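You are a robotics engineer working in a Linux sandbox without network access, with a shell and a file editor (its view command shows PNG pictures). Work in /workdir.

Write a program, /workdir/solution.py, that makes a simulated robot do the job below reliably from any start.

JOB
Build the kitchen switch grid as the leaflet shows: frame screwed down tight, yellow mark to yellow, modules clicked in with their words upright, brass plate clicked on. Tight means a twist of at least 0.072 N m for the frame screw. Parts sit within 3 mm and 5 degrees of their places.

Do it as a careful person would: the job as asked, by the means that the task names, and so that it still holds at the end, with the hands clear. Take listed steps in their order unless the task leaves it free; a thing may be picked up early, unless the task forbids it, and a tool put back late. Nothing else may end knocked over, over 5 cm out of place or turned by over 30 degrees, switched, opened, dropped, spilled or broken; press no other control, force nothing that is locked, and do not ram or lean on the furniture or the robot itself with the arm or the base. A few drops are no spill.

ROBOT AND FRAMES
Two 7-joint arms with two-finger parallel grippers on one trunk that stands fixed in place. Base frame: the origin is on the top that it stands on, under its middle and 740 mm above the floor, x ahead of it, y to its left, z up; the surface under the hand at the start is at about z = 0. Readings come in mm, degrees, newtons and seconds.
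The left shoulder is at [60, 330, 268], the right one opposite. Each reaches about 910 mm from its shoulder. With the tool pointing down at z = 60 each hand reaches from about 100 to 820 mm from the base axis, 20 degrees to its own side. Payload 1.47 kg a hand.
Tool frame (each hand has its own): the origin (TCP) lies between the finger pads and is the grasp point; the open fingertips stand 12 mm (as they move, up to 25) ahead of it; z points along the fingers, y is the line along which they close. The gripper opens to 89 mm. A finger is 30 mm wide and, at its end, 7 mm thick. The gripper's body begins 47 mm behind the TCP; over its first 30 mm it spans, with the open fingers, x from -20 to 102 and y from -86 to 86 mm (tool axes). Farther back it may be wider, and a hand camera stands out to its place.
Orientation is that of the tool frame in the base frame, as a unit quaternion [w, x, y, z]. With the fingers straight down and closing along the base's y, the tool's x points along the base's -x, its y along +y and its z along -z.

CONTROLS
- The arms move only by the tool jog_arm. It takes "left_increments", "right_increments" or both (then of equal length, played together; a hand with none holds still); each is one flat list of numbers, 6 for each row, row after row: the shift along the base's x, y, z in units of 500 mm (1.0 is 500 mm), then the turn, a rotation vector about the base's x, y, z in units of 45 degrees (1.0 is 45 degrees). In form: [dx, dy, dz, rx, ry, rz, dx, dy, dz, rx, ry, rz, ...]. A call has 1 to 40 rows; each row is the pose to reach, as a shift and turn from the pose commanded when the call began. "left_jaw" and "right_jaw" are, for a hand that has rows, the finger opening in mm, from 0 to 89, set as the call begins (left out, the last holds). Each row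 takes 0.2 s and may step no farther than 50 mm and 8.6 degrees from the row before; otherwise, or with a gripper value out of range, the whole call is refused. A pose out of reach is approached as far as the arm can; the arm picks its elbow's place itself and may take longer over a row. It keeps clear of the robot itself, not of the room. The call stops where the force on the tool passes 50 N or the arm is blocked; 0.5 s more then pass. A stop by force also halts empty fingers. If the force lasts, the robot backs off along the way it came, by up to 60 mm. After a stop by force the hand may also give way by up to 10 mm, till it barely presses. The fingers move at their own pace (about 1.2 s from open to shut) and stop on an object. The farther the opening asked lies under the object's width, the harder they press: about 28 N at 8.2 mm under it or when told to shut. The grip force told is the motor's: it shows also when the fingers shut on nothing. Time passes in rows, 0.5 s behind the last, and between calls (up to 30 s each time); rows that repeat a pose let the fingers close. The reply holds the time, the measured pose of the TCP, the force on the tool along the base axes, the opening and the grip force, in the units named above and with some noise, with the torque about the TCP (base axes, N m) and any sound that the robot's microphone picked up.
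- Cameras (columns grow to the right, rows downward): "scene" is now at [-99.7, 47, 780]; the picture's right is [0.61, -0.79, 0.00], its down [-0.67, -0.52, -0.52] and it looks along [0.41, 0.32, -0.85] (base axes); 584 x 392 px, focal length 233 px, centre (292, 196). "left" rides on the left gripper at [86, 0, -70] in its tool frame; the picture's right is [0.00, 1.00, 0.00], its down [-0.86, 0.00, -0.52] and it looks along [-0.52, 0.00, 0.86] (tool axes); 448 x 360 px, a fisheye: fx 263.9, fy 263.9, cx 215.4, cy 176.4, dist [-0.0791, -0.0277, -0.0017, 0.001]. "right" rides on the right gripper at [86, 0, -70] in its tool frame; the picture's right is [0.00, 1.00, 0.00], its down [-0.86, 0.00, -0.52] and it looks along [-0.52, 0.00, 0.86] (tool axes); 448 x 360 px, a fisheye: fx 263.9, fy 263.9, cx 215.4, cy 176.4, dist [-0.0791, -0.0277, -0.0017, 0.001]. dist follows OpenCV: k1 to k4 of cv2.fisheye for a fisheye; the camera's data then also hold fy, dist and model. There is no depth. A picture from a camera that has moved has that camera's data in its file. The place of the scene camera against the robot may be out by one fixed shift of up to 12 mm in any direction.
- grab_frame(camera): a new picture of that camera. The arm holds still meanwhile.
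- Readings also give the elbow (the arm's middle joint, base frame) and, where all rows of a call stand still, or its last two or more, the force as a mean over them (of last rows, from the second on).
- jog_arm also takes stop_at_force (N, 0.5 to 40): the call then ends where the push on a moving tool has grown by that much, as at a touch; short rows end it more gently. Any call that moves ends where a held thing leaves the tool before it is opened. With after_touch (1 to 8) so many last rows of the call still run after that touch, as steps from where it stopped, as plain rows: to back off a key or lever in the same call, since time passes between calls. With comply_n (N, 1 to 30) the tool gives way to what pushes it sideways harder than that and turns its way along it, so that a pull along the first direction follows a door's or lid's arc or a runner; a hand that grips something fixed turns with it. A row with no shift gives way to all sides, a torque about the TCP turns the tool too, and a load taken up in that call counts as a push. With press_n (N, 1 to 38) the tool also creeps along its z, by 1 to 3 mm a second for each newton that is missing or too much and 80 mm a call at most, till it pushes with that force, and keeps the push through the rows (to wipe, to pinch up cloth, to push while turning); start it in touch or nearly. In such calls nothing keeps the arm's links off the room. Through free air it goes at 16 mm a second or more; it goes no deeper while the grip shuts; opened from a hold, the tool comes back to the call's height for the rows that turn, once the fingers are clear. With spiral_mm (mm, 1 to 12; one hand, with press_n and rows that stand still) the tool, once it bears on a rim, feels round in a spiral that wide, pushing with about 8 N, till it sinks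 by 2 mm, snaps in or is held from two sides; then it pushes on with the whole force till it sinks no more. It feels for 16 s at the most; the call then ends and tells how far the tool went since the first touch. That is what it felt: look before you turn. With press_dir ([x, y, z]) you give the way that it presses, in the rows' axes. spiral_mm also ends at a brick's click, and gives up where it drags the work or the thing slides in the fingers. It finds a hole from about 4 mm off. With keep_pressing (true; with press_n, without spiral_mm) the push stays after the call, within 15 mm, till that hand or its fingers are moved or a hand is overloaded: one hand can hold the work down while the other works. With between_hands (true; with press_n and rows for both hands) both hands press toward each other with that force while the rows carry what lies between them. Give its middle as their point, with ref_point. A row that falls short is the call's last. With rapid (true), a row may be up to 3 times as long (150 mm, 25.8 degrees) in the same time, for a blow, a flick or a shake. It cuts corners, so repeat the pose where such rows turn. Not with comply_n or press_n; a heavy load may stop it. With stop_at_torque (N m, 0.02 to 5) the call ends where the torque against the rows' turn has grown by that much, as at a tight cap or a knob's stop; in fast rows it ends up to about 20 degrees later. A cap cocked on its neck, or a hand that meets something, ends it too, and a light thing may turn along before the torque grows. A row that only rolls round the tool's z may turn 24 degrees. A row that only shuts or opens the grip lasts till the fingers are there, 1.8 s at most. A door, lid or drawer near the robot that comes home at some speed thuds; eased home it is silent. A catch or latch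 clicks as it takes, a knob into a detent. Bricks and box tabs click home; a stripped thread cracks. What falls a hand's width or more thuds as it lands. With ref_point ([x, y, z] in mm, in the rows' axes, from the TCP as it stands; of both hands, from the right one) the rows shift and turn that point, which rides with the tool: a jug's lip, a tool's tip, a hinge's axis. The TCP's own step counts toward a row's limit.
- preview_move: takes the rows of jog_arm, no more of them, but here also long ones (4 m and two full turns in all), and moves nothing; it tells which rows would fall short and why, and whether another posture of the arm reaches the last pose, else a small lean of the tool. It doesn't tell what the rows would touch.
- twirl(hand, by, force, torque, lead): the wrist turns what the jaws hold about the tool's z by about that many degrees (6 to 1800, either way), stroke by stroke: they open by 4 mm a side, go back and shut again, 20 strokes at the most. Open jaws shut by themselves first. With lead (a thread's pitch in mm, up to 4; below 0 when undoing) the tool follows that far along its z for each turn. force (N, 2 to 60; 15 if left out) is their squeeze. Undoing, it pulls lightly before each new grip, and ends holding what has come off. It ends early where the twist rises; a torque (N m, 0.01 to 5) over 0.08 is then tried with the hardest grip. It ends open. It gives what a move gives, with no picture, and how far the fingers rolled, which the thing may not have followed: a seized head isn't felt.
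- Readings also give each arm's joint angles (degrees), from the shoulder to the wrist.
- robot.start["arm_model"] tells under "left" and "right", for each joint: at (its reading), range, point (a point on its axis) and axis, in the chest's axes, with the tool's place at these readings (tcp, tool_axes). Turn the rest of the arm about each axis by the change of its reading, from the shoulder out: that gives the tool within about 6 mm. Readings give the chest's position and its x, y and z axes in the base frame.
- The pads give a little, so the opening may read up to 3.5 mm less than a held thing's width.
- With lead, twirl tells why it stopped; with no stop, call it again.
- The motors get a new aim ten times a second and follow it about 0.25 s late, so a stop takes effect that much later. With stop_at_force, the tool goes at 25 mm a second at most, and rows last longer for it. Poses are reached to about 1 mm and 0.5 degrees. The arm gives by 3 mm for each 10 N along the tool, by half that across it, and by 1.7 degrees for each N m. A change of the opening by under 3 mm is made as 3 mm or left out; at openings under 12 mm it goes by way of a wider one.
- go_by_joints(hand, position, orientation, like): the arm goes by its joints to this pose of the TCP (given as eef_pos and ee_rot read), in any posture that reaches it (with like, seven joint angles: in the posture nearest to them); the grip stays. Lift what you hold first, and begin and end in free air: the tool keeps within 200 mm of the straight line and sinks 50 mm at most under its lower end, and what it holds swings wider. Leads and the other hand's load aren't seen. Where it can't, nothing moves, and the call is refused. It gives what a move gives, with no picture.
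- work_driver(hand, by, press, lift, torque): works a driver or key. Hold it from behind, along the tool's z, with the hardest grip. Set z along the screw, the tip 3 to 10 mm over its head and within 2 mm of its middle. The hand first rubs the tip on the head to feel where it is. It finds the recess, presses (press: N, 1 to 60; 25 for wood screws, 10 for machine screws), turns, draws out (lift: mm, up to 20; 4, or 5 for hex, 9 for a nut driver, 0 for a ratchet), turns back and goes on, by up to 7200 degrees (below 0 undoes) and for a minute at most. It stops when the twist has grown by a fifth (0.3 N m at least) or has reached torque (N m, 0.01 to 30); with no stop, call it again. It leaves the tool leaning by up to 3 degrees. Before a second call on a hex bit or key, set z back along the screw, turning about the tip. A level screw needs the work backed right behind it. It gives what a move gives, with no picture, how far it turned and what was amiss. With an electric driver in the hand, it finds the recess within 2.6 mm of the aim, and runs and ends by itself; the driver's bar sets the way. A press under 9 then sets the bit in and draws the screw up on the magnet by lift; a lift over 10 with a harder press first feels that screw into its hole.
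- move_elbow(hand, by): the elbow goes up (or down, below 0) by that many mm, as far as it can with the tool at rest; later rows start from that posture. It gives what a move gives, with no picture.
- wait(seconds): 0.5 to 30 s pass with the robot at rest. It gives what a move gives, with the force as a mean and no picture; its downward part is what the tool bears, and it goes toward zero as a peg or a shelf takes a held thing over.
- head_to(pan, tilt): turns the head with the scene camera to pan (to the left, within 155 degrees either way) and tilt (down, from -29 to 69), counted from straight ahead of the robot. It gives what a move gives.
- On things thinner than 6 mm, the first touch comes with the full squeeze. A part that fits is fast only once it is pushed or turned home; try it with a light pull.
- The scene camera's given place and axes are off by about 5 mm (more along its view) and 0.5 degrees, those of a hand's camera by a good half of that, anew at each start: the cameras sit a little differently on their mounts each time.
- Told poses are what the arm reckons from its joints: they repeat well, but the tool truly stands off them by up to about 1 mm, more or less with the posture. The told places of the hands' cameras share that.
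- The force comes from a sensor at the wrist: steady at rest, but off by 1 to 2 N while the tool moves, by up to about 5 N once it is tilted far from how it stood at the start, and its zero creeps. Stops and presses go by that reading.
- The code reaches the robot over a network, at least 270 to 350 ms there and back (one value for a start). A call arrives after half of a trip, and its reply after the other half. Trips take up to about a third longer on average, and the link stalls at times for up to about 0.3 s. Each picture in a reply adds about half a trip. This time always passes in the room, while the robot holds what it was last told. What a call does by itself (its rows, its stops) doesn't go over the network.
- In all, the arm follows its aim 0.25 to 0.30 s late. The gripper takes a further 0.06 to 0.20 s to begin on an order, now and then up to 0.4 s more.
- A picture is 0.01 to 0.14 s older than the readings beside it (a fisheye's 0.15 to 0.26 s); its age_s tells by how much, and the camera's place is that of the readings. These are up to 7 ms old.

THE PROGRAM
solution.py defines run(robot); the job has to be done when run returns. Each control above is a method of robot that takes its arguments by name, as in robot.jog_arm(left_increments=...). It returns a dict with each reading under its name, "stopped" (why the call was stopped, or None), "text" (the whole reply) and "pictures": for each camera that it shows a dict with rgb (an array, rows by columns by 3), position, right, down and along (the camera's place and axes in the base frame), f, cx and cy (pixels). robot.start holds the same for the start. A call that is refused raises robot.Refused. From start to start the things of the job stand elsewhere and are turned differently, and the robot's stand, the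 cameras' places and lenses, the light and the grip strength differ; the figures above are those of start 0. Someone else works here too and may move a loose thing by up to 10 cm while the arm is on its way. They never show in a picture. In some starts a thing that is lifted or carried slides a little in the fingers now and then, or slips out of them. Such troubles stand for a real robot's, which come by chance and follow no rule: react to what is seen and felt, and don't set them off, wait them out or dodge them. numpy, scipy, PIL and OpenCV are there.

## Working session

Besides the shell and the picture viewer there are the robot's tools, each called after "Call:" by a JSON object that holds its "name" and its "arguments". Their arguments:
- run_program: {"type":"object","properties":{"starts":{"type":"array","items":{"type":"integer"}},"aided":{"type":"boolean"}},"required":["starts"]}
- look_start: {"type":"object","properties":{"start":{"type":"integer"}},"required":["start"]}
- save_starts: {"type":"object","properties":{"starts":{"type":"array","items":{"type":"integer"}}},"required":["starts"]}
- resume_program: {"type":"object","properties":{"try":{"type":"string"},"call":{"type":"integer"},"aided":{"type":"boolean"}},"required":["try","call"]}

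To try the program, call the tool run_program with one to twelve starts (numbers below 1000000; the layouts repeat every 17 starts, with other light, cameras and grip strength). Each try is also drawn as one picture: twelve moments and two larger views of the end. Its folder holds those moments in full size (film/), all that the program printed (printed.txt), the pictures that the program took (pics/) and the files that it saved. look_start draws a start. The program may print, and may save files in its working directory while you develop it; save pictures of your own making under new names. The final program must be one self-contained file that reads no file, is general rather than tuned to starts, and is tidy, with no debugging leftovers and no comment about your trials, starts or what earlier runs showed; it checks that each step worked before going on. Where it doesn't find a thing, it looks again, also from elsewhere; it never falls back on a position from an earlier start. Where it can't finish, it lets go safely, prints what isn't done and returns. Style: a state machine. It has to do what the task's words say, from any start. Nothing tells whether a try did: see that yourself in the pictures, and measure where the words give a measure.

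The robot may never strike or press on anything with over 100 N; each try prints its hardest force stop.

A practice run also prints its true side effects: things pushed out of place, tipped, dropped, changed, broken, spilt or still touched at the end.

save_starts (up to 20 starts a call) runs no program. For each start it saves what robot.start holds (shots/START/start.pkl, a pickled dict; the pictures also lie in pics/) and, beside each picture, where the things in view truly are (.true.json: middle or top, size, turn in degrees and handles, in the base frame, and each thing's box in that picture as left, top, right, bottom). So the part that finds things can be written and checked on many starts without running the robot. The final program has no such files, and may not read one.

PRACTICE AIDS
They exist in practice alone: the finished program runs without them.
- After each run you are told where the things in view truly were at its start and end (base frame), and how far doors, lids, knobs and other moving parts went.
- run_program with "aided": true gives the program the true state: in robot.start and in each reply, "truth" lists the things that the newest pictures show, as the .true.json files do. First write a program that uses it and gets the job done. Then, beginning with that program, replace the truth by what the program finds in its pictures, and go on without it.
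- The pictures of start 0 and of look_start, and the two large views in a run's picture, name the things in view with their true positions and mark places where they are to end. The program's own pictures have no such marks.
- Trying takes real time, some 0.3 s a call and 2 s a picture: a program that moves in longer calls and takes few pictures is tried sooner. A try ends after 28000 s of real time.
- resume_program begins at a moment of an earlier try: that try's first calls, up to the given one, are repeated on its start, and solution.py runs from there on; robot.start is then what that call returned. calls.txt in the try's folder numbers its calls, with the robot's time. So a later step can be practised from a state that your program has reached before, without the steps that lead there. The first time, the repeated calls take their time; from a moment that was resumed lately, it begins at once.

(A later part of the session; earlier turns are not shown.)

```bash
cd /workdir && cat src/s20_rig.py src/s30_sight.py
```

```text
# ---------------------------------------------------------------- moving the arms

SELF_GAP = 10.0    # between parts of the robot
ROOM_GAP = 22.0    # between a travelling arm and the things on the table

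# Postures for the arm that is not needed; the last ones turn its shoulder housing away.
PARKS = np.array([(a, -25, 0, 130, 0, 75, 0) for a in (-30, -10, -50, 10, 30)]
                 + [(s, 0, a - s, 108, 0, 72, 0) for s in (-110, -155, 125) for a in (-25, 0, -45)
                    if abs(a - s) < 165], float)


class Room:
    """The things to keep clear of, as boxes: name -> list of (pose of the middle, half size)."""

    def __init__(self):
        self.boxes = {}

    def put(self, name, T, boxes):
        self.boxes[name] = [(T @ pose(np.add(low, high) / 2), np.subtract(high, low) / 2) for low, high in boxes]

    def drop(self, name):
        self.boxes.pop(name, None)

    def distance(self, points, skip=()):
        nearest = np.full(points.shape[:-1], 999.0)
        for name, boxes in self.boxes.items():
            for T, half in () if name in skip else boxes:
                out = np.abs((points - T[:3, 3]) @ T[:3, :3]) - half
                d = np.linalg.norm(np.maximum(out, 0), axis=-1) + np.minimum(out.max(-1), 0)
                nearest = np.minimum(nearest, d)
        return nearest

    def height(self, points, names):
        """The top of the highest of these level things over or under each point; 0 on the bare table."""
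        height = np.zeros(points.shape[:-1])
        for T, half in (box for name in names for box in self.boxes.get(name, ())):
            covered = (np.abs((points - T[:3, 3]) @ T[:3, :3])[..., :2] < half[:2]).all(-1)
            height = np.maximum(height, covered * (T[2, 3] + half[2]))
        return height


def ball_gap(centres, radii, others, other_radii):
    """Least gap between the balls of each posture and some fixed balls."""
    d2 = (centres ** 2).sum(-1)[..., None] + (others ** 2).sum(-1)[..., None, :] \
        - 2 * centres @ np.swapaxes(others, -1, -2)
    return (np.sqrt(np.maximum(d2, 0)) - radii[:, None] - other_radii).min((-1, -2))


def clicks(reply):
    return bool(re.search('snap|click', reply['text']))


class Rig:
    """The robot's controls, with poses as matrices and paths that keep clear of the room."""

    def __init__(self, robot):
        self.robot, self.now, self.room = robot, robot.start, Room()
        chest = np.array(self.now['chest position'])
        self.arms = {h: Arm(self.now['arm_model'][h], chest) for h in HANDS}
        self.aim = {h: self.tool(h) for h in HANDS}
        self.load = dict.fromkeys(HANDS)
        # A hand camera's told pose is off by a shift in the base frame and by a small pose on its mount.
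        self.camera_shift = {h: (camera_pose(self.now['pictures'][h]) @ inverse(CAMERA) - self.tool(h))[:3, 3]
                             for h in HANDS}
        self.mounts = {camera: np.eye(4) for camera in (*HANDS, 'scene')}

    def call(self, control, **arguments):
        try:
            reply = getattr(self.robot, control)(**arguments)
        except self.robot.Refused as refusal:
            raise Refusal(f'{control} was refused: {refusal}') from None
        if 'left_eef_pos' in reply:
            self.now = reply
        return reply

    def tool(self, hand):
        w, x, y, z = self.now[hand + '_ee_rot']
        return pose(self.now[hand + '_eef_pos'], Rotation.from_quat([x, y, z, w]).as_matrix())

    def joints(self, hand):
        return np.array(self.now[hand + '_joint angles'], float)

    def width(self, hand):
        return self.now[hand + '_grip_width']

    def balls(self, hand, q=None, opening=None):
        return self.arms[hand].balls(self.joints(hand) if q is None else q,
                                     self.width(hand) if opening is None else opening, self.load[hand])

    # -- clearances

    def room_gap(self, hand, q, opening=None, skip=()):
        centres, radii, link = self.balls(hand, q, opening)
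        centres, radii = centres[:, link > 2], radii[link > 2]
        tips = np.outer(radii < 6, Z)    # they may go down to what a thing lies on
        return (np.minimum(self.room.distance(centres + 2.5 * tips, skip), (centres + 6 * tips)[..., 2]) - radii).min(1)

    def body_gap(self, hand, q, opening=None):
        """Gap to the post, to the other arm's foot and to the arm's own lower links."""
        centres, radii, link = self.balls(hand, q, opening)
        fixed = np.r_[POST_BALLS, ARM_BALLS[ARM_BALLS[:, 0] < 2, 1:] + np.r_[self.arms[OTHER[hand]].foot, 0]]
        return np.minimum(ball_gap(centres[:, link > 2], radii[link > 2], fixed[:, :3], fixed[:, 3]),
                          ball_gap(centres[:, link > 5], radii[link > 5], centres[:, link < 3], radii[link < 3]))

    def arm_gap(self, hand, q, other_q=None, opening=None):
        centres, radii, link = self.balls(hand, q, opening)
        others, other_radii, _ = self.balls(OTHER[hand], other_q)
        return ball_gap(centres[:, link > 1], radii[link > 1], others[0], other_radii)

    def postures(self, hand, goals, opening=None, skip=(), gap=4.0, loaded=True):
        """For each run of tool poses (goals[i][j]): joint angles, and their worth (below 0: unfit)."""
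        goals = np.asarray(goals)
        arm, load = self.arms[hand], self.load[hand]
        self.load[hand] = load if loaded else None
        best, worth = np.zeros((*goals.shape[:2], 7)), np.full(len(goals), -999.0)
        for swing in (0, 30, -30):
            todo = np.flatnonzero(worth < 8)
            if not len(todo):
                break
            q, run, value = None, [], np.full(len(todo), 25.0)
            for j in range(goals.shape[1]):
                q, reached = arm.solve(goals[todo, j], q, swing)
                value = np.min([value, np.where(reached, 164 - np.abs(q[:, 6]), -99), 2 * (arm.limits[3, 1] - 5 - q[:, 3]),
                                (self.body_gap(hand, q, opening) - SELF_GAP) / 2.5,
                                4 * (self.room_gap(hand, q, opening, skip) - gap)], 0)
                run.append(q)
            better = value > worth[todo] + (3 if swing else 0) * (worth[todo] > 0)
            best[todo[better]], worth[todo[better]] = np.stack(run, 1)[better], value[better]
        self.load[hand] = load
        return best, worth

    # -- long moves, by the joints

    def leg_is_clear(self, hand, a, b, room_gap):
        q = np.linspace(a, b, 3 + int(np.abs(b - a).max() / 5))
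        tcp = (self.arms[hand].links(q)[:, 7] @ self.arms[hand].tool)[:, :3, 3]
        if (np.linalg.norm(tcp - np.linspace(tcp[0], tcp[-1], len(q)), axis=1).max() > 160
                or tcp[:, 2].min() < min(tcp[0, 2], tcp[-1, 2]) - 25):
            return False
        from_ends = np.linalg.norm(tcp[:, None] - tcp[[0, -1]], axis=2)
        for gap, wanted in ((self.room_gap, room_gap), (self.body_gap, SELF_GAP + 6), (self.arm_gap, SELF_GAP + 12)):
            g = gap(hand, q)
            if (g < np.minimum(wanted, (g[[0, -1]] - 1.5 + 0.04 * from_ends).min(1))).any():
                return False
        return True

    def route(self, hand, goal):
        """The cheapest chain of clear joint moves to a posture, or None."""
        arm, here = self.arms[hand], self.joints(hand)
        if self.leg_is_clear(hand, here, goal, ROOM_GAP):
            return [goal]
        nodes = [here, goal]
        for q in (here, goal):
            T = arm.tcp(q)
            moves = [shift(z=70), shift(z=160), pose(-70 * T[:3, 2])]
            moves += [pose(70 * np.array([np.cos(a), np.sin(a), 0.7])) for a in np.radians(range(0, 360, 60))]
            lifted, reached = arm.solve([m @ T for m in moves], q)
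            nodes += list(lifted[reached])
        for azimuth in range(-40, 101, 28):
            for lean, bend in ((-25, 125), (5, 95)):
                nodes.append(np.array([azimuth, lean, 0, bend, 0, 180 - lean - bend, (here[6] + goal[6]) / 2]))
        nodes = np.array(nodes)
        free = np.min([self.room_gap(hand, nodes), self.body_gap(hand, nodes), self.arm_gap(hand, nodes)], 0)
        nodes = nodes[(free > SELF_GAP + 8) | (np.arange(len(nodes)) < 2)]
        cost = np.abs(nodes[:, None] - nodes) @ [1, 1, 0.5, 1, 0.3, 0.3, 0.2] + 40
        frontier, done = [(cost[0, j] + cost[j, 1], cost[0, j], [0, j]) for j in range(2, len(nodes))], {0}
        while frontier:
            frontier.sort(key=lambda entry: -entry[0])
            _, spent, path = frontier.pop()
            i = path[-1]
            if i in done or not self.leg_is_clear(hand, nodes[path[-2]], nodes[i], ROOM_GAP):
                continue
            if i == 1:
                return list(nodes[path[1:]])
            done.add(i)
            frontier += [(spent + cost[i, j] + cost[j, 1] * (j != 1), spent + cost[i, j], path + [j])
                         for j in range(len(nodes)) if j not in done]
        return None

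    def follow(self, hand, route, splits=3):
        """Go through some postures; a leg that the robot refuses in one piece is made in halves."""
        for q in route:
            T, here = self.arms[hand].tcp(q), self.joints(hand)
            x, y, z, w = Rotation.from_matrix(T[:3, :3]).as_quat().tolist()
            try:
                stopped = self.call('go_by_joints', hand=hand, position=T[:3, 3].tolist(), orientation=[w, x, y, z],
                                    like=q.tolist())['stopped']
            except Refusal:
                if not splits or np.abs(q - here).max() < 20:
                    raise
                self.follow(hand, [(here + q) / 2, q], splits - 1)
                continue
            self.aim[hand] = self.tool(hand)
            if stopped:
                raise Trouble(f'the {hand} arm was stopped on its way: {stopped}')

    def park(self, hand, busy, opening=None):
        """Move this arm to where it leaves most room for the postures 'busy' of the other."""
        parks = PARKS.copy()
        parks[:, 6] = np.clip(self.joints(hand)[6], -130, 130)
        parks = parks[self.room_gap(hand, parks) > ROOM_GAP]
        gaps = np.array([self.arm_gap(OTHER[hand], busy, q, opening).min() for q in parks])
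        enough = min(70, gaps.max(initial=0) - 4)
        for i in np.argsort(-np.minimum(gaps, enough), kind='stable')[:5]:
            if np.abs(parks[i] - self.joints(hand)).max() < 12:
                return
            route = self.route(hand, parks[i])
            if route:
                return self.follow(hand, route)

    def travel(self, hand, run, opening=None, together=False):
        """Go to the first of some postures; unless they work together, the other arm makes room for all."""
        run = np.atleast_2d(run)
        if not together and self.arm_gap(hand, run, opening=opening).min() < 45:
            self.park(OTHER[hand], run, opening)
            if self.arm_gap(hand, run, opening=opening).min() < SELF_GAP:
                raise Trouble(f'the other arm cannot make room for the {hand} one')
        route = self.route(hand, run[0])
        if not route and not together:
            self.park(OTHER[hand], np.r_[run, np.linspace(self.joints(hand), run[0], 8)], opening)
            route = self.route(hand, run[0])
        if not route:
            raise Trouble(f'no clear way for the {hand} arm')
        self.follow(hand, route)

    def reach(self, hand, runs, opening=None, skip=(), gap=4.0, together=False):
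        """Travel to the start of the first of several runs of tool poses that the arm can do."""
        q, worth = self.postures(hand, runs, opening, skip, gap)
        if together:
            worth = np.minimum(worth, (self.arm_gap(hand, q[:, 0], opening=opening) - 3 * SELF_GAP) / 4)
        trouble = Trouble(f'out of reach of the {hand} arm')
        for i in np.argsort(-np.minimum(worth, 8), kind='stable')[:4]:
            if worth[i] > 0:
                try:
                    self.travel(hand, q[i], opening, together)
                    return i
                except Trouble as refusal:
                    trouble = refusal
        raise trouble

    # -- short moves, in a straight line

    def rows(self, hand, goal, step, hold=0):
        start = self.aim[hand]
        way, rotation = goal[:3, 3] - start[:3, 3], turn_between(start, goal)
        count = int(np.clip(np.ceil(max(np.linalg.norm(way) / step, np.linalg.norm(rotation) / 7)), 1, 40 - hold))
        rows = np.outer(np.minimum(np.arange(1, count + hold + 1) / count, 1), np.r_[way / 500, rotation / 45])
        return {hand + '_increments': rows.ravel().tolist()}

    def allows(self, hand, goal):
        """Whether the robot would make this straight move in full."""
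        return 'fall short' not in self.call('preview_move', **self.rows(hand, goal, 25))['text']

    def jog(self, hand, goal=None, step=30.0, hold=0, jaw=None, **options):
        goal = self.aim[hand] if goal is None else goal
        if jaw is not None:
            options[hand + '_jaw'] = float(jaw)
        reply = self.call('jog_arm', **self.rows(hand, goal, step, hold), **options)
        missed = reply['stopped'] or 'press_n' in options or apart(goal, self.tool(hand))[0] > 1.5
        self.aim[hand] = self.tool(hand) if missed else goal
        return reply

    def move(self, hand, goal, step=30.0):
        """A straight move through free air that has to arrive."""
        for _ in range(3):
            reply = self.jog(hand, goal, step, 1)
            off, angle = apart(goal, self.tool(hand))
            if reply['stopped']:
                raise Trouble(f'the {hand} hand was stopped: {reply["stopped"]}')
            if off < 1.5 and angle < 1.2:
                return
            self.aim[hand] = self.tool(hand)
        if off > 4 or angle > 3:
            raise Trouble(f'the {hand} hand falls short by {off:.0f} mm')

    def touch(self, hand, goal, force=3.0, step=2.0):
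        """Feel along a straight line; tells whether the hand met something."""
        return bool(self.jog(hand, goal, step, stop_at_force=force)['stopped'])

    def jaws(self, hand, opening):
        self.jog(hand, hold=2, jaw=opening)
        return self.width(hand)

    def press(self, hand, force, rows, give=2.0):
        """Push along the fingers without side load; tells whether something clicked."""
        return clicks(self.jog(hand, hold=rows, press_n=force, comply_n=give))

    def rub(self, hand, radius, force):
        """Go once round a level circle while pressing."""
        angles = np.radians(span(0, 360, 30))
        rows = np.zeros((len(angles) + 2, 6))
        rows[:-2, :2] = radius / 500 * np.c_[np.cos(angles), np.sin(angles)]
        self.call('jog_arm', **{hand + '_increments': rows.ravel().tolist()}, press_n=force)
        self.aim[hand] = self.tool(hand)

    def ease(self, hand):
        """Take the load off a hand that presses, without moving what it holds."""
        for _ in range(3):
            if np.linalg.norm(self.now[hand + '_force']) < 5:
                return
            self.press(hand, 1, 3, give=1)

    def over(self, hand, goal):
        """How far the tool stands above a pose."""
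        return self.tool(hand)[2, 3] - goal[2, 3]


# ---------------------------------------------------------------- pictures and edge models

EDGE = 0.035       # step in log brightness per pixel that counts as half an edge


def sample(image, uv):
    spots = np.asarray(uv, np.float32).reshape(-1, 1, 2)
    values = [cv2.remap(image, spots[i:i + 30000], None, cv2.INTER_LINEAR, borderMode=cv2.BORDER_REPLICATE)
              for i in range(0, len(spots), 30000)]
    return np.concatenate(values or [np.zeros((0, image.shape[2]))]).reshape(*uv.shape[:-1], image.shape[2])


def blur(image, sigma):
    return cv2.GaussianBlur(image, (0, 0), sigma)


def edge_field(tone, step=EDGE):
    """Per pixel: how surely an edge runs there, times the cosine and sine of twice its direction."""
    gx, gy = cv2.Sobel(tone, -1, 1, 0, scale=1 / 8), cv2.Sobel(tone, -1, 0, 1, scale=1 / 8)
    xx, yy, xy = (gx * gx).mean(2), (gy * gy).mean(2), (gx * gy).mean(2)
    return np.dstack([yy - xx, -2 * xy]) / (xx + yy + step ** 2)[..., None]


def doubled(directions):
    u, v = np.moveaxis(unit(directions), -1, 0)
    return np.stack([u * u - v * v, 2 * u * v], -1)


def through_box(points, eye, low, high):
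    """Where the lines from the points (0) to the eye (1) enter and leave a box."""
    way = eye - points + 1e-9
    a, b = (low - points) / way, (high - points) / way
    return np.maximum(np.minimum(a, b).max(-1), 0), np.minimum(np.maximum(a, b).min(-1), 1)


class View:
    """One picture with its lens, its camera's pose and the parts of the robot that hide things in it."""

    def __init__(self, rig, camera, picture):
        self.camera, self.mounts, self.told = camera, rig.mounts, camera_pose(picture)
        self.tools = {hand: rig.tool(hand) for hand in HANDS}
        self.focal = np.array([picture['f'], picture.get('fy', picture['f'])])
        self.centre, self.dist = np.array([picture['cx'], picture['cy']]), picture.get('dist')
        rgb = picture['rgb'].astype(np.float32)
        self.image = blur(rgb, 0.7) + 0.12 * np.median(rgb) + 1
        self.field = edge_field(np.log(self.image))
        self.window = np.ones((*rgb.shape[:2], 1), np.float32)
        if camera in HANDS:
            self.told = pose(-rig.camera_shift[camera]) @ self.told
            self.tools[camera] = self.told @ inverse(CAMERA)
            v, u = np.indices(rgb.shape[:2])
            self.window[(v > 312) | (np.hypot(u - 224, v - 180) > 226)] = 0
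        self.window[[0, 1, -2, -1]] = self.window[:, [0, 1, -2, -1]] = 0
        balls, self.screens = [POST_BALLS], []
        for hand in HANDS:
            centres, radii, link = rig.balls(hand)
            bulky = (link < 8) & (radii > 6) & (np.linalg.norm(centres[0] - self.eye, axis=1) > radii + 22)
            balls.append(np.c_[centres[0], radii][bulky])
            half, tip = rig.width(hand) / 2, finger_reach(rig.width(hand))
            for side in (0, 180):
                self.screens.append((inverse(self.tools[hand] @ turn(Z, side)),
                                     (-16, half - 0.3 if half > 3 else 0, tip - 55), (16, half + 11, tip + 0.7)))
        self.balls = np.concatenate(balls)

    def hide(self, T, boxes):
        """The same view with what lies behind these boxes left out."""
        view = copy.copy(self)
        view.screens = self.screens + [(inverse(T), low, high) for low, high in boxes]
        return view

    @property
    def pose(self):
        return self.told @ self.mounts[self.camera]

    @property
    def eye(self):
        return self.pose[:3, 3]

    def project(self, points):
        p = apply(inverse(self.pose), points)
        if self.dist is None:
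            return p[..., :2] / np.maximum(p[..., 2:], 1) * self.focal + self.centre
        off = np.hypot(p[..., :1], p[..., 1:2]) + 1e-9
        angle = np.minimum(np.arctan2(off, p[..., 2:]), 1.25)
        bent = angle * np.polyval([*self.dist[::-1], 1], angle * angle)
        return p[..., :2] * bent / off * self.focal + self.centre

    def sees(self, points, room=None):
        """Which of the points are in the picture with nothing of the robot or the room before them."""
        seen = sample(self.window, self.project(points))[:, 0] > 0.99
        points, eye = points[seen], self.eye
        rays, centres = unit(points - eye), self.balls[:, :3] - eye
        depth = rays @ centres.T
        free = ~((depth > 0) & ((centres ** 2).sum(1) - depth ** 2 < self.balls[:, 3] ** 2)
                 & (depth - self.balls[:, 3] < np.linalg.norm(points - eye, axis=1)[:, None])).any(1)
        boxes = [(inverse(T), -half, half) for parts in room.boxes.values() for T, half in parts] if room else []
        for T, low, high in self.screens + boxes:
            enter, leave = through_box(apply(T, points), apply(T, eye), low, high)
            free &= enter >= leave
        seen[seen] = free
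        return seen

    def edge_points(self, points, tangents, reach):
        """The picture's edge nearest to each projected point: place, normal and strength."""
        uv = self.project(points)
        along = unit(self.project(points + 0.5 * tangents) - uv)
        normal = along[:, ::-1] * (-1, 1)
        offsets = span(-reach - 1, reach + 1, 0.25)
        profile = sample(self.image, uv[:, None, None] + offsets[:, None, None] * normal[:, None, None]
                         + np.array([[-1], [0], [1]]) * along[:, None, None]).mean(2)
        slope = np.sqrt(((profile[:, 4:] - profile[:, :-4]) ** 2).mean(2)) / profile.mean((1, 2))[:, None]
        before, at, after = slope[:, :-2], slope[:, 1:-1], slope[:, 2:]
        merit = np.where((at >= before) & (at >= after), np.sqrt(at), 0) * np.exp(-(offsets[3:-3] / reach) ** 2)
        best = np.arange(len(uv)), merit.argmax(1)
        fine = (before - after)[best] / np.minimum((before - 2 * at + after)[best], -1e-6) / 8
        found = uv + normal * (offsets[3:-3][best[1]] + np.clip(fine, -0.2, 0.2))[:, None]
        return found, normal, at[best] * (merit[best] > 0)


def slab(x, y, z0, z1):
    return (-x, -y, z0), (x, y, z1)


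def outline(x0, x1, y0, y1, z):
    corners = [(x0, y0, z), (x1, y0, z), (x1, y1, z), (x0, y1, z)]
    return list(zip(corners, corners[1:] + corners[:1]))


def box_lines(boxes):
    lines = []
    for (x0, y0, z0), (x1, y1, z1) in boxes:
        bottom, top = outline(x0, x1, y0, y1, z0), outline(x0, x1, y0, y1, z1)
        lines += bottom + top + [(a[0], b[0]) for a, b in zip(bottom, top)]
    return lines


class Shape:
    """A thing's edges in its own frame: lines, level rings (x, y, z, radius) and rods (z0, z1, radius)."""

    def __init__(self, step, lines=(), rings=(), rods=(), solids=()):
        self.step, self.rods, self.solids = step, rods, solids
        pieces = [self.stroke(a, b) for a, b in lines]
        for x, y, z, radius in rings:
            a = np.linspace(0, 2 * np.pi, max(8, int(6.3 * radius / step)), endpoint=False)
            c, s = np.cos(a), np.sin(a)
            pieces.append(np.c_[x + radius * c, y + radius * s, z + 0 * a, -s, c, 0 * a])
        self.marks = np.concatenate(pieces)

    def stroke(self, a, b):
        way = np.subtract(b, a, dtype=float)
        count = round(np.linalg.norm(way) / self.step)
        return np.c_[a + np.outer((np.arange(count) + 0.5) / max(count, 1), way), np.tile(unit(way), (count, 1))]

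    def edges(self, view, T):
        """Points and tangents, in the thing's frame, of the edges that the view shows at this pose."""
        eye = apply(inverse(T), view.eye)
        side = unit(np.cross(Z, eye))
        marks = np.concatenate([self.marks] + [self.stroke(s * r * side + z0 * Z, s * r * side + z1 * Z)
                                               for z0, z1, r in self.rods for s in (-1, 1)])
        points, way = marks[:, :3], eye - marks[:, :3]
        seen = np.linalg.norm(np.cross(unit(way), marks[:, 3:]), axis=1) > 0.35
        for low, high in self.solids:
            enter, leave = through_box(points, eye, np.add(low, 0.2), np.subtract(high, 0.2))
            seen &= enter >= leave
        for z0, z1, radius in self.rods:
            enter, leave = through_box(points, eye, (-999, -999, z0 + 0.2), (999, 999, z1 - 0.2))
            nearest = np.clip(-(points * way)[:, :2].sum(1) / ((way[:, :2] ** 2).sum(1) + 1e-9), enter, leave)
            seen &= (enter >= leave) | (np.hypot(*(points + nearest[:, None] * way)[:, :2].T) > 0.9 * radius)
        seen[seen] = view.sees(apply(T, points[seen]))
        return points[seen], marks[seen, 3:]


def likeness(shape, views, T, offsets=((0, 0, 0),), fields=None):
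    """How well the pictures show the shape's edges (1: all of them) at the pose plus each offset."""
    total, count = np.zeros(len(offsets)), 0.15 * len(shape.marks)
    for view, field in zip(views, fields or [view.field for view in views]):
        points, tangents = shape.edges(view, T)
        points, tangents = apply(T, points), tangents @ T[:3, :3].T
        wanted = doubled(view.project(points + tangents) - view.project(points))
        total += (sample(field, view.project(points + np.asarray(offsets)[:, None])) * wanted).sum((1, 2))
        count += len(points)
    return total / count


def nudge(twist):
    return pose(twist[:3], cv2.Rodrigues(np.radians(twist[3:]))[0])


def adjust(sights, place, count, reaches):
    """Find the unknowns x, each likely within 1, for which the poses place(x) put edges on edges.

    A sight is a view and a function that gives the edges which it shows at a pose.
    """
    def misses(x):
        return np.concatenate([((view.project(apply(T, points)) - found) * normal).sum(1)
                               for T, (view, points, found, normal, _) in zip(place(x), seen)])

    x = np.zeros(count)
    for reach in reaches:
        seen = []
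        for T, (view, edges) in zip(place(x), sights):
            points, tangents = edges(view, T)
            seen.append((view, points, *view.edge_points(apply(T, points), tangents @ T[:3, :3].T, reach)))
        strength = np.concatenate([entry[-1] for entry in seen])
        miss, start = misses(x), x
        slopes = np.transpose([misses(x + 0.01 * dx) - miss for dx in np.eye(count)]) / 0.01
        for scale in np.geomspace(reach, max(0.4, reach / 5), 6):
            weight = strength / (strength + EDGE) / (1 + ((miss + slopes @ (x - start)) / scale) ** 2)
            weighted = slopes.T * weight
            x = np.linalg.solve(weighted @ slopes + np.eye(count), weighted @ (slopes @ start - miss))
    return place(x)


def fit(shape, views, T, freedom, reaches=(3, 2, 1.5)):
    """Refine a pose; the rows of freedom are its likely errors, as shifts and turns in the thing's frame."""
    return adjust([(view, shape.edges) for view in views], lambda x: [T @ nudge(x @ freedom)] * len(views),
                  len(freedom), reaches)[0]


def freedoms(*sizes, axes=np.eye(3)):
    """Likely errors along and about three axes (columns, in the thing's frame); zero sizes are left out."""
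    return (np.kron(np.eye(2), axes.T) * np.array(sizes)[:, None])[np.nonzero(sizes)]


def search(shape, views, poses, radius, step, freedom, keep=4, plane=(X, Y)):
    """Try each pose at all offsets in a plane, refine the best; gives (likeness, pose)."""
    offsets = np.array(list(itertools.product(span(-radius, radius, step), repeat=2))) @ np.array(plane)
    pixels = [step * view.focal[0] / np.linalg.norm(poses[0][:3, 3] - view.eye) for view in views]
    fields = [blur(view.field, 0.2 + size / 2) for view, size in zip(views, pixels)]
    scores = np.array([likeness(shape, views, T, offsets, fields) for T in poses])
    results = []
    for i in np.argsort(-scores.max(1))[:keep]:
        T = fit(shape, views, pose(offsets[scores[i].argmax()]) @ poses[i], freedom, (1.5 + max(pixels), 2, 1.5))
        results.append((likeness(shape, views, T)[0], T))
    return max(results, key=lambda result: result[0])


class TableMap:
    """The pictures laid onto a level plane and merged: log colour, less that of the bare table.

    Over the things named as floors, the plane is raised by their height.
    """

    def __init__(self, views, room, floors, T, half_x, half_y, cell):
        self.cell, self.axes = cell, T[:3, :3]
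        xs, ys = span(-half_x, half_x, cell), span(-half_y, half_y, cell)
        self.points = apply(T, np.dstack([*np.meshgrid(xs, ys), np.zeros((len(ys), len(xs)))]))
        # How far what stands 1 mm over the plane seems to be shifted on it.
        self.slant = np.mean([(T[:3, 3] - view.eye) / (view.eye[2] - T[2, 3]) for view in views] or [-Z], 0) + Z
        self.floor = room.height(self.points, floors)
        self.points[..., 2] += self.floor
        size, coarse = (len(xs), len(ys)), (len(xs) // 4, len(ys) // 4)
        probes = cv2.resize(self.points, coarse)
        total, self.weight = np.zeros(self.points.shape, np.float32), np.zeros(size[::-1], np.float32)
        for view in views:
            seen = view.sees(probes.reshape(-1, 3), room).reshape(coarse[::-1])
            if seen.sum() < 50:
                continue
            tone = np.log(sample(view.image, view.project(self.points)))
            small = cv2.resize(tone, coarse, interpolation=cv2.INTER_AREA)
            steep = (view.eye - probes)[..., 2] / np.linalg.norm(view.eye - probes, axis=2)
            table = np.median(small[seen & (steep >= np.median(steep[seen]))], 0)
            for tolerance in (0.25, 0.15, 0.1):
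                off = small - table
                bare = seen * np.exp(-(off ** 2).mean(2) / tolerance ** 2 - off.var(2) / 0.04 ** 2)
                bare = bare.astype(np.float32)[..., None]
                table = (blur(bare * small, 12 / cell) + 1e-3 * table) / (blur(bare, 12 / cell)[..., None] + 1e-3)
            weight = (cv2.resize(np.float32(seen), size) > 0.99) \
                * cv2.resize(steep ** 4 * (300 / (view.eye[2] - T[2, 3])) ** 2, size)
            total += weight[..., None] * (tone - cv2.resize(table, size))
            self.weight += weight
        self.colour = total / (self.weight[..., None] + 1e-4)

    def peaks(self, merit, count, apart_by):
        """The best places of a merit map, as (merit, index)."""
        merit, found = merit.copy(), []
        for _ in range(count):
            i = np.unravel_index(merit.argmax(), merit.shape)
            found.append((float(merit[i]), i))
            merit[np.linalg.norm(self.points - self.points[i], axis=2) < apart_by] = -1
        return found
```

```bash
cd /workdir && cat src/s40_things.py src/s60_hands.py
```

```text
# ---------------------------------------------------------------- the things of the job

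@dataclass(eq=False)
class Grip:
    tool: np.ndarray    # the tool's pose in the thing's frame
    width: float
    opening: float
    use: str            # 'fit' the thing from this grip, 'pass' it to the other hand, or only 'shift' it
    cost: float = 0.0


@dataclass(eq=False)
class Rest:
    """A way of lying on the table."""
    pose: np.ndarray    # at yaw 0
    period: int         # of its yaw
    grips: list


@dataclass(eq=False)
class Kind:
    """A sort of thing; its z axis points up when it is fitted or used."""
    shape: Shape
    bulk: list          # boxes that hold it
    holds: list         # grips to fit it from
    rests: list         # the usual one first
    spot: float         # radius of its patch of colour
    middle: float       # z of that patch
    level: float        # height at which the patch shows best on a map
    sure: float         # likeness that proves it in a close picture
    girths: tuple = ()  # ranges of widths at which the fingers hold it well enough to shift it


@dataclass(eq=False)
class Thing:
    name: str
    kind: Kind
    colour: tuple
    seat: tuple = None              # its place on the frame
    boss: tuple = None              # how the tint of a module's rocker, lens or carrier differs from its face
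    pose: np.ndarray = None         # where it lies or sits, if that is known
    rest: Rest = None
    last: np.ndarray = None         # the point where it was seen or held last
    home: np.ndarray = None         # where it was first picked up
    hand: str = None
    grip: Grip = None
    in_hand: np.ndarray = None      # its pose in the tool's frame
    misses: int = 0                 # troubles since it was last gripped
    failed: tuple = ()              # the (hand, grip, place) of picks that have not worked
    done: bool = False


def lying(tilt, height, roll=0):
    """Pose of a thing on its side, its z axis along x and rising by tilt."""
    return shift(z=height) @ turn(Y, 90 - tilt) @ turn(Z, roll)


def both_ways(tips, width, opening, use, cost=0.0):
    """The two grips, half a turn apart, that have the fingertips at this pose."""
    return [Grip(tips @ turn(Z, yaw) @ shift(z=-finger_reach(width)), width, opening, use, cost + yaw / 90)
            for yaw in (0, 180)]


def pinches(rest, use, width, openings, floor, leans, behind=None, across=None, yaw=0, cost=0):
    """Grips from above whose fingers end 'floor' over the table and lean along yaw.

    They stay behind an edge (x, height), or close across a point (x, height).
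    """
    grips = []
    for lean, (rank, opening) in itertools.product(leans, enumerate(openings)):
        c, s = np.cos(np.radians(lean)), np.sin(np.radians(lean))
        z = floor + 12 * abs(s)
        if behind:
            x, out = behind[0], -15 * c if lean >= 0 else ((behind[1] - z) * s - 15) / c
        else:
            x, out = across[0], ((across[1] - z) * s + np.clip(30 * s, -9, 9)) / c
        tips = inverse(rest) @ flat(x, 0, yaw) @ down((out, 0, z), 0, lean)
        grips += both_ways(tips, width, opening, use, cost + abs(lean) / (5 if lean > 0 else 3) + 8 * rank)
    return grips


def end_on(z, width, opening, yaws):
    """Grips along the thing's z axis, from above, with the fingertips at z."""
    return [grip for yaw in yaws for grip in both_ways(down((0, 0, z), yaw), width, opening, 'fit')]


def through_windows(depth, width, opening):
    """Grips with a finger in each outer window of a row, upright or rolled for a longer reach."""
    return [grip for y in (-31, 31) for roll in (0, -10, 10)
            for grip in both_ways(down((0, y, -depth), 90) @ turn(X, roll), width, opening, 'fit', abs(roll))]


def windows(half_x, half_y, z, seats=tuple(itertools.product((-31, 0, 31), (-31, 31)))):
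    return [line for x, y in seats for line in outline(x - half_x, x + half_x, y - half_y, y + half_y, z)]


def square_wall(inner, outer, z0, z1):
    bands = (-outer, -inner), (inner, outer)
    return [((a, -outer, z0), (b, outer, z1)) for a, b in bands] + [((-outer, a, z0), (outer, b, z1)) for a, b in bands]


def mirrored(lines):
    return [(np.multiply(a, flip), np.multiply(b, flip)) for a, b in lines for flip in ((1, 1, 1), (1, -1, 1))]


LEANS = (0, 15, -15, 30, -30, 45, -45)
LEVEL = freedoms(5, 5, 0, 0, 0, 5)


def module_kind():
    """Origin under the flange, z out of the face, y to the top of its word."""
    bulk = [slab(10.5, 18, -22, 0), slab(13, 21, 0, 2.7), slab(11.25, 16, 2.7, 12.5)]
    holds = end_on(3.5, 32, 46, (0,))
    broad, narrow, face_down = lying(6.5, 13, 180), lying(7.8, 20.8, 90), shift(z=14.5) @ turn(X, 180)
    rests = [Rest(broad, 360, pinches(broad, 'pass', 36, (52, 44), 2, LEANS[:-1], behind=(-4, 26))
                  + pinches(broad, 'shift', 38, (54, 46), 3, LEANS, across=(-3, 13), yaw=90)
                  + pinches(broad, 'shift', 42, (56, 49), 6, LEANS, across=(3, 16))
                  + pinches(broad, 'shift', 42, (56,), 21.5, LEANS[:1], across=(0, 24), cost=30)),
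             Rest(narrow, 360, pinches(narrow, 'pass', 21, (38, 30), 8, LEANS[:-1], behind=(-5.5, 42))
                  + pinches(narrow, 'shift', 38, (54,), 12, LEANS, across=(-3, 24), yaw=90)),
             Rest(shift(z=22), 180, holds + pinches(shift(z=22), 'shift', 26, (42,), 12, LEANS, across=(0, 24), yaw=90)),
             Rest(face_down, 180, pinches(face_down, 'pass', 36, (52,), 18, LEANS[3:], across=(0, 28))
                  + pinches(face_down, 'shift', 21, (38,), 18, LEANS, across=(0, 28), yaw=90))]
    return Kind(Shape(4, box_lines(bulk), solids=bulk), bulk + [((-8, -5, 12), (8, 14, 16))], holds, rests,
                13, -4, 22, 0.3, ((19, 47),))


def screw_kind():
    """Origin under the head."""
    side = lying(7, 4.5)
    grips = pinches(side, 'pass', 4, (16, 12), 0.3, (0, -15), behind=(-6.5, 9)) \
        + pinches(side, 'shift', 4, (12,), 0.3, LEANS[:3], behind=(-14, 3), cost=5) \
        + pinches(side, 'shift', 4, (20,), 0.3, LEANS[:1], across=(12, 4.5), cost=5)
    for yaw, opening in ((0, 20), (30, 28), (-30, 28), (60, 36), (-60, 36), (90, 36)):
        middle = pinches(side, 'shift', 4, (opening,), 0.3, LEANS, across=(-8, 3), yaw=yaw, cost=abs(yaw) / 10)
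        grips += middle + [replace(grip, tool=grip.tool @ shift(aside), cost=grip.cost + abs(aside) / 2)
                           for grip in middle[:2] for aside in (-13, -8, 8, 13)]
    shape = Shape(2, rings=[(0, 0, 0, 4.5), (0, 0, 4, 4.2), (0, 0, -20, 1.8)], rods=[(-20, 0, 2), (0, 4, 4.5)])
    return Kind(shape, [slab(2, 2, -20, 0), slab(4.5, 4.5, 0, 4)], end_on(-2, 8.8, 22, (0,)),
                [Rest(side, 360, grips)], 5, -8, 3.3, 0.45, ((2, 11), (20, 26)))


def driver_kind():
    """Origin at the tip."""
    side = lying(4.3, 3.3)
    shape = Shape(5, rings=[(0, 0, 1, 1.6), (0, 0, 100, 11), (0, 0, 124, 13.3), (0, 0, 188, 16.8), (0, 0, 203, 11)],
                  rods=[(0, 100, 2.75), (100, 124, 13.5), (124, 145, 14.4), (145, 188, 16.6), (188, 200, 16)])
    grips = pinches(side, 'pass', 32, (55, 44), 3, LEANS[:-1], behind=(146, 30))
    return Kind(shape, [slab(3, 3, 0, 100), slab(14, 14, 100, 140), slab(17, 17, 140, 204)],
                end_on(154, 33.6, 55, (0,)), [Rest(side, 360, grips)], 17, 156, 22, 0.35, ((25, 36),))


def panel_kind(lines, rings, thickness, height, holds):
    """The frame or the plate; origin in the middle of the top face.  It lies on a rest or on the table."""
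    return Kind(Shape(8, outline(-73, 73, -73, 73, 0) + lines, rings), [slab(73, 73, -thickness, 0)], holds,
                [Rest(shift(z=z), 180, holds) for z in (height, thickness)], 55, 0, 22, 0.4)


SCREW_HOLES = [(x, 0, 0, 2.5) for x in (-56, 56)]
MODULE, SCREW, DRIVER = module_kind(), screw_kind(), driver_kind()
FRAME = panel_kind(windows(10.8, 18.3, 0), SCREW_HOLES, 12, 34, through_windows(8, 40, 50))
PLATE = panel_kind(windows(12, 16.5, 0), [], 9, 31, through_windows(7, 38, 48))
BLOCK = Kind(Shape(6, box_lines([slab(40, 22, -20, 0)]), solids=[slab(40, 22, -20, 0)]),
             [slab(40, 22, -20, 0)], [], [Rest(shift(z=20), 180, [])], 22, 0, 22, 0.4)

FRAME_HEIGHT = 62.0     # of its top face, seated on the box
BOX_MARK, FRAME_MARK = (0, 92, 18), (0, 61, 0)
BOX_BODY = [slab(69, 69, 18, 50)] + square_wall(66, 69, 50, 58.6)
BOX_BULK = [((-120, -100, 0), (120, 110, 18))] + BOX_BODY
BOLTS = [((x - 7, y - 7, 18), (x + 7, y + 7, 26)) for x in (-104, 104) for y in (-83, 93)]
BATTENS = square_wall(43, 57, 0, 22)
FLOORS = ('box', 'block', 'frame', 'frame rest', 'brass plate', 'brass plate rest')    # what a thing may fall on
BOX = Shape(8, outline(-69, 69, -69, 69, 58.6) + outline(-66, 66, -66, 66, 58.6)
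            + outline(-119.6, 119.6, -99.6, 109.6, 18) + outline(-35, 35, 75, 103.3, 18.3)[1:]
            + outline(48, 62, -8, 8, 50)[::2] + outline(-48, -62, -8, 8, 50)[::2],
            [(x, 0, 50, 2) for x in (-56, 56)], solids=BOX_BODY)
LEAFLET_SLOPE = turn(X, 60)
LEAFLET = Shape(10, [apply(LEAFLET_SLOPE, line) for line in outline(-213, 213, 0, 305, 0)])
OPEN_FINGERS = Shape(3, mirrored([((-14.4, 44.4, -20), (-14.4, 44.4, 5)), ((-10, 44.4, 9.8), (9, 44.4, 9.8)),
                                  ((15, 52, -4), (15, 52, 7)), ((15, 47, 9.8), (15, 50.5, 9.8))]))

# Colours against the bare table, in log units: brightness, red less green, green less blue; and their spread.
GREY, BRASS = ((-0.11, -0.09, -0.18), (0.3, 0.06, 0.08)), ((0.1, 0.07, 0.35), (0.6, 0.08, 0.16))
RED, ORANGE = ((-0.35, 0.75, -0.09), (0.45, 0.35, 0.16)), ((-0.1, 0.36, 0.57), (0.4, 0.12, 0.3))
BLACK, WHITE = ((-0.65, -0.06, -0.16), (0.35, 0.08, 0.1)), ((0.44, -0.07, -0.14), (0.3, 0.06, 0.08))
BEIGE, WOOD = ((0.33, -0.01, 0.02), (0.2, 0.05, 0.07)), ((-0.15, 0.18, 0.18), (0.2, 0.06, 0.07))
ROCKER, LENS, CARRIER = (6, 0, 0), (0, 4, -4), (-6, 0, 0)      # lighter, redder, darker


def leaflet_steps():
    """The things in the order in which the leaflet uses them."""
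    return [Thing('frame', FRAME, GREY, (0, 0, 0)),
            Thing('left screw', SCREW, None, (-56, 0, 0)),
            Thing('right screw', SCREW, None, (56, 0, 0)),
            Thing('screwdriver', DRIVER, BLACK, (0, 0, 0)),
            Thing('oven switch', MODULE, RED, (-31, 31, 0), ROCKER),
            Thing('hob switch', MODULE, BLACK, (0, 31, 0), ROCKER),
            Thing('fridge switch', MODULE, WHITE, (31, 31, 0), ROCKER),
            Thing('neon', MODULE, ORANGE, (-31, -31, 0), LENS),
            Thing('middle fuse', MODULE, BEIGE, (0, -31, 0), CARRIER),
            Thing('right fuse', MODULE, BEIGE, (31, -31, 0), CARRIER),
            Thing('brass plate', PLATE, BRASS, (0, 0, 9))]


def filling(boxes):
    """Balls (x, y, z, radius) that roughly fill some boxes."""
    balls = []
    for low, high in boxes:
        middle, half = np.add(low, high) / 2, np.subtract(high, low) / 2
        radius = max(half.min(), half.max() / 6)
        grid = [np.linspace(-h, h, 1 + int(np.ceil(h / radius))) for h in np.maximum(half - radius, 0)]
        balls += [(*(middle + p), radius) for p in itertools.product(*grid)]
    return np.array(balls)


# ---------------------------------------------------------------- picking up, passing and putting down

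HOVER = 75.0       # how far back along the fingers a hand stands to look before it takes a thing
MEETINGS = [(x, y, z, yaw) for z in (150, 200, 260) for yaw in (0, 25, -25, 50, -50)
            for x, y in ((280, 0), (360, 0), (300, 100), (300, -100), (220, 0), (190, 0), (240, 70), (240, -70))]


def approach(tool):
    return [tool @ shift(z=-back) for back in (HOVER, 25, 0)]


def hands_gap(tool, opening, other_tool, other_opening):
    a, b = hand_balls(opening), hand_balls(other_opening)
    return ball_gap(apply(tool, a[:, :3]), a[:, 3], apply(other_tool, b[:, :3]), b[:, 3])


class Hands:
    """Plans and makes the grips that bring a thing from the table into the hand that fits it."""

    def __init__(self, rig, bench):
        self.rig, self.bench = rig, bench

    # -- planning

    def options(self, thing, T, grips, hands=HANDS):
        """The grips that a hand can make on a thing at pose T, the easiest first: (hand, grip, postures)."""
        found = []
        for hand, opening in itertools.product(hands, sorted({grip.opening for grip in grips})):
            group = [grip for grip in grips if grip.opening == opening]
            runs, worths = self.rig.postures(hand, [approach(T @ grip.tool) for grip in group], opening,
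                                             (thing.name, thing.name + ' rest'), gap=1.0, loaded=False)
            stretch = abs(np.linalg.norm(T[:3, 3] - self.rig.arms[hand].foot) - 380) / 100
            found += [(grip.cost + stretch + max(0, 14 - worth), hand, grip, run)
                      for grip, run, worth in zip(group, runs, worths) if worth > 0]
        return [entry[1:] for entry in sorted(found, key=lambda entry: entry[0])]

    def can_fit(self, thing, hand, grip):
        runs = [[shift(z=z) @ seat @ grip.tool for z in (80, -12)] for seat in self.bench.seats(thing.kind, thing.seat)]
        return self.rig.postures(hand, runs, grip.width, self.bench.built(), loaded=False)[1].max() > 0

    def meeting(self, thing, giver, tool, width, takes):
        """How the other hand can take over from this grip: (its grip, the postures of both), or None."""
        rig, taker, balls = self.rig, OTHER[giver], filling(thing.kind.bulk)
        for take in takes:
            if min(hands_gap(tool, width, take.tool, opening) for opening in (take.width, take.opening)) < 0.5:
                continue
            up, across = -unit(tool[:3, 2] + take.tool[:3, 2]), unit(tool[:3, 2] - take.tool[:3, 2])
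            level = turn(Z, 180 * (giver == 'left')) @ pose(axes=[np.cross(across, up), across, up]) \
                @ pose(-(tool[:3, 3] + take.tool[:3, 3]) / 2)
            poses, risks = [], []
            for x, y, z, yaw in MEETINGS:
                T = flat(x, y, yaw, z) @ level
                centres = apply(T, balls[:, :3])
                if (np.minimum(rig.room.distance(centres, (thing.name,)), centres[:, 2]) - balls[:, 3]).min() > 45:
                    poses.append(T)
                    risks.append(max(0, 50 - rig.room.distance(np.array([x, y, 15.0]), (thing.name,))) / 30 + z / 100)
            gives, worth = rig.postures(giver, [approach(T @ tool)[::-2] for T in poses], width, gap=25, loaded=False)
            comes, more = rig.postures(taker, [approach(T @ take.tool)[::2] for T in poses], take.opening, gap=25)
            worth = np.minimum(np.minimum(worth, more), 12)
            for i in np.argsort(risks - worth, kind='stable')[:15]:    # low and over the bare table, if it may be
                if worth[i] > 0 and rig.arm_gap(taker, comes[i, 0], gives[i, 0], take.opening)[0] > SELF_GAP:
                    return take, gives[i], comes[i]
        return None

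    def takes(self, thing, hand, use):
        """The grips by which this hand may take the thing over, to 'fit' it or to 'pass' it back to its place."""
        if use == 'pass':
            return [grip for _, grip, _ in self.options(thing, thing.home, thing.kind.rests[0].grips, (hand,))]
        return [grip for grip in thing.kind.holds if self.can_fit(thing, hand, grip)]

    def leads_on(self, thing, hand, grip):
        """Whether the job can go on from this grip without putting the thing down again."""
        if grip.use == 'fit':
            return self.can_fit(thing, hand, grip)
        return grip.use == 'pass' and (thing.done or bool(
            self.meeting(thing, hand, grip.tool, grip.width, self.takes(thing, OTHER[hand], 'fit'))))

    def ranked(self, thing):
        """Grips on a lying thing, first the untried ones that lead on: (hand, grip, postures, whether it leads on)."""
        later, last = [], []
        for hand, grip, run in self.options(thing, thing.pose, thing.rest.grips):
            if any(tried[:2] == (hand, grip) and np.linalg.norm(tried[2] - thing.last) < 12 for tried in thing.failed):
                last.append((hand, grip, run, False))
            elif self.leads_on(thing, hand, grip):
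                yield hand, grip, run, True
            else:
                later.append((hand, grip, run, False))
        yield from later + last

    def free_poses(self, thing, rest):
        """Poses on the bare table where there is room around the thing and both hands reach it."""
        points = apply(self.bench.box, list(itertools.product(span(-300, 400, 25), span(-240, 120, 24), [10])))
        feet = np.array([np.linalg.norm(points - arm.foot, axis=1) for arm in self.rig.arms.values()])
        radius = np.abs(np.array(thing.kind.bulk) - (0, 0, thing.kind.middle)).max()
        merit = np.min([self.rig.room.distance(points, (thing.name,)) - radius, (feet.min(0) - 200) / 1.5,
                        (np.linalg.norm(points, axis=1) - 120) / 1.5, (700 - feet.max(0)) / 1.5], 0)
        middle = apply(rest.pose, (0, 0, thing.kind.middle))
        return [flat(*points[i, :2], yaw) @ shift(-middle[0], -middle[1]) @ rest.pose
                for i in np.argsort(-merit)[:9:4] for yaw in (0, 45, -45, 90, -90, 135, -135, 180)]

    # -- doing

    def hold(self, thing, hand, grip):
        thing.hand, thing.grip, thing.in_hand, thing.misses = hand, grip, inverse(grip.tool), 0
        balls = filling(thing.kind.bulk)
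        self.rig.load[hand] = np.c_[apply(thing.in_hand, balls[:, :3]), balls[:, 3]]
        self.bench.forget(thing)

    def holds(self, thing):
        return thing.hand is not None and self.rig.width(thing.hand) > max(2.0, thing.grip.width - 8)

    def check_hold(self, thing):
        if not self.holds(thing):
            raise Trouble(f'the {thing.name} has slipped out of the fingers')

    def let_go(self, thing, opening=None):
        hand, thing.hand = thing.hand, None
        thing.last = apply(self.rig.tool(hand) @ thing.in_hand, (0, 0, thing.kind.middle))
        self.rig.load[hand] = None
        self.rig.jaws(hand, opening or thing.grip.opening)

    def withdraw(self, hand, by=HOVER):
        self.rig.move(hand, self.rig.tool(hand) @ shift(z=-by), 20)

    def close_on(self, thing, hand, grip, tries=1):
        """Shut the fingers; tells whether they hold the thing as planned, and not just somehow.

        Too wide or too narrow a hold tells that they are in too far or not far enough.
        """
        for left in reversed(range(tries)):
            width = self.rig.jaws(hand, 0)
            if abs(width - grip.width) < 2:
                return True
            if thing.hand is None and any(low < width < high for low, high in thing.kind.girths):
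                return False
            self.rig.jaws(hand, grip.opening)
            if left:
                self.rig.touch(hand, self.rig.tool(hand) @ shift(z=2.5 * np.sign(grip.width - width)), 4)
        self.withdraw(hand)
        raise Trouble(f'the fingers close to {width:.1f} mm on the {thing.name}')

    def hover(self, thing):
        """Bring a hand over a lying thing, ready for the best grip that it can get to."""
        for hand, grip, run, leads_on in itertools.islice(self.ranked(thing), 8):
            try:
                self.rig.travel(hand, run, grip.opening)
            except Trouble:
                continue
            self.rig.jaws(hand, grip.opening)
            if self.rig.allows(hand, thing.pose @ grip.tool):
                return hand, grip, leads_on
            thing.failed += ((hand, grip, thing.last),)
        self.bench.forget(thing)
        raise Trouble(f'no hand gets at the {thing.name}')

    def pick(self, thing):
        rig, views = self.rig, []
        for _ in range(4):
            hand, grip, leads_on = self.hover(thing)
            planned = thing.pose
            views = views * (thing.kind is SCREW) + [self.bench.snap(hand)]    # a screw's ends are easily mixed up
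            if not self.bench.confirm(thing, views):
                raise Trouble(f'the {thing.name} is not where it was')
            if grip in thing.rest.grips and np.less(apart(planned, thing.pose), (20, 20)).all() \
                    and self.options(thing, thing.pose, [grip], (hand,)):
                break
        else:
            raise Trouble(f'the {thing.name} looks different each time')
        goal = thing.pose @ grip.tool
        thing.failed += ((hand, grip, thing.last),)
        if apart(planned, thing.pose)[0] > 3:
            rig.move(hand, goal @ shift(z=-HOVER))
        rig.move(hand, goal @ shift(z=-35))
        if thing.kind is SCREW:
            rig.touch(hand, goal @ shift(z=-8))
            rig.touch(hand, goal @ shift(z=3), 2, 1)
        else:
            rig.touch(hand, goal)
        if rig.over(hand, goal) > 4:
            self.withdraw(hand)
            raise Trouble(f'the fingers land on something at the {thing.name}')
        leads_on &= self.close_on(thing, hand, grip)
        if thing.home is None:
            thing.home = thing.pose
        thing.failed = ()
        self.hold(thing, hand, grip if leads_on else replace(grip, use='shift', width=min(grip.width, rig.width(hand))))
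        rig.move(hand, shift(z=25) @ goal @ shift(z=-45), 15)

    def hand_over(self, thing):
        """Pass a thing that was picked up on to the hand that fits it, or back again."""
        rig, bench, giver, taker = self.rig, self.bench, thing.hand, OTHER[thing.hand]
        takes = self.takes(thing, taker, 'pass' if thing.grip.use == 'fit' else 'fit')
        plan = self.meeting(thing, giver, inverse(thing.in_hand), thing.grip.width, takes)
        if not plan:
            raise Askew(f'the hands cannot pass the {thing.name}')
        take, gives, comes = plan
        rig.jaws(taker, take.opening)
        rig.travel(giver, gives)
        rig.travel(taker, comes, together=True)
        self.check_hold(thing)
        T = bench.measure_held(thing, [bench.snap(giver), bench.snap(taker)], False)[1] @ rig.tool(giver) @ thing.in_hand
        if hands_gap(inverse(thing.in_hand), thing.grip.width, take.tool, take.width) < -1:
            raise Askew(f'the {thing.name} has slid in the fingers')
        goal = T @ take.tool
        rig.move(taker, goal @ shift(z=10 - HOVER))
        if rig.touch(taker, goal, 4, 4):
            rig.jog(taker, rig.tool(taker) @ shift(z=-2))
        if apart(goal, rig.tool(taker))[0] > 5:
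            self.withdraw(taker)
            raise Trouble(f'the fingers meet something at the {thing.name}')
        self.close_on(thing, taker, take, tries=3)
        self.let_go(thing)
        self.hold(thing, taker, take)
        self.withdraw(giver)

    def put_down(self, thing, poses, rest):
        """Set a held thing down at the first of these poses that the hand reaches, and look how it lies."""
        rig, hand = self.rig, thing.hand
        tools = [T @ inverse(thing.in_hand) for T in poses]
        i = rig.reach(hand, [[shift(z=25) @ T @ shift(z=-45), shift(z=15) @ T] for T in tools], thing.grip.opening,
                      (thing.name + ' rest',), gap=1.0)
        rig.move(hand, shift(z=15) @ tools[i])
        rig.touch(hand, shift(z=-6) @ tools[i], 2.5, 1.5)
        self.let_go(thing)
        self.bench.lay(thing, poses[i], rest)
        self.withdraw(hand)
        self.bench.confirm(thing, [self.bench.snap(hand)])

    def put_back(self, tool):
        """Lay a tool down where it was found, or a little beside that."""
        offsets = [(0, 0)] + [15 * turn(Z, yaw)[:2, 0] for yaw in range(0, 360, 45)]
        self.put_down(tool, [shift(*offset) @ tool.home for offset in offsets], tool.rest)

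    def set_aside(self, thing):
        """Put a held thing down where it is easy to take."""
        rest = thing.rest
        if thing.kind is DRIVER:
            if thing.grip.use == 'fit':
                self.hand_over(thing)
        elif thing.grip.use == 'fit' or thing.kind in (FRAME, PLATE):
            rest = Rest(shift(z=-np.min(thing.kind.bulk, (0, 1))[2]), 360, [])
        self.put_down(thing, self.free_poses(thing, rest), rest)
```

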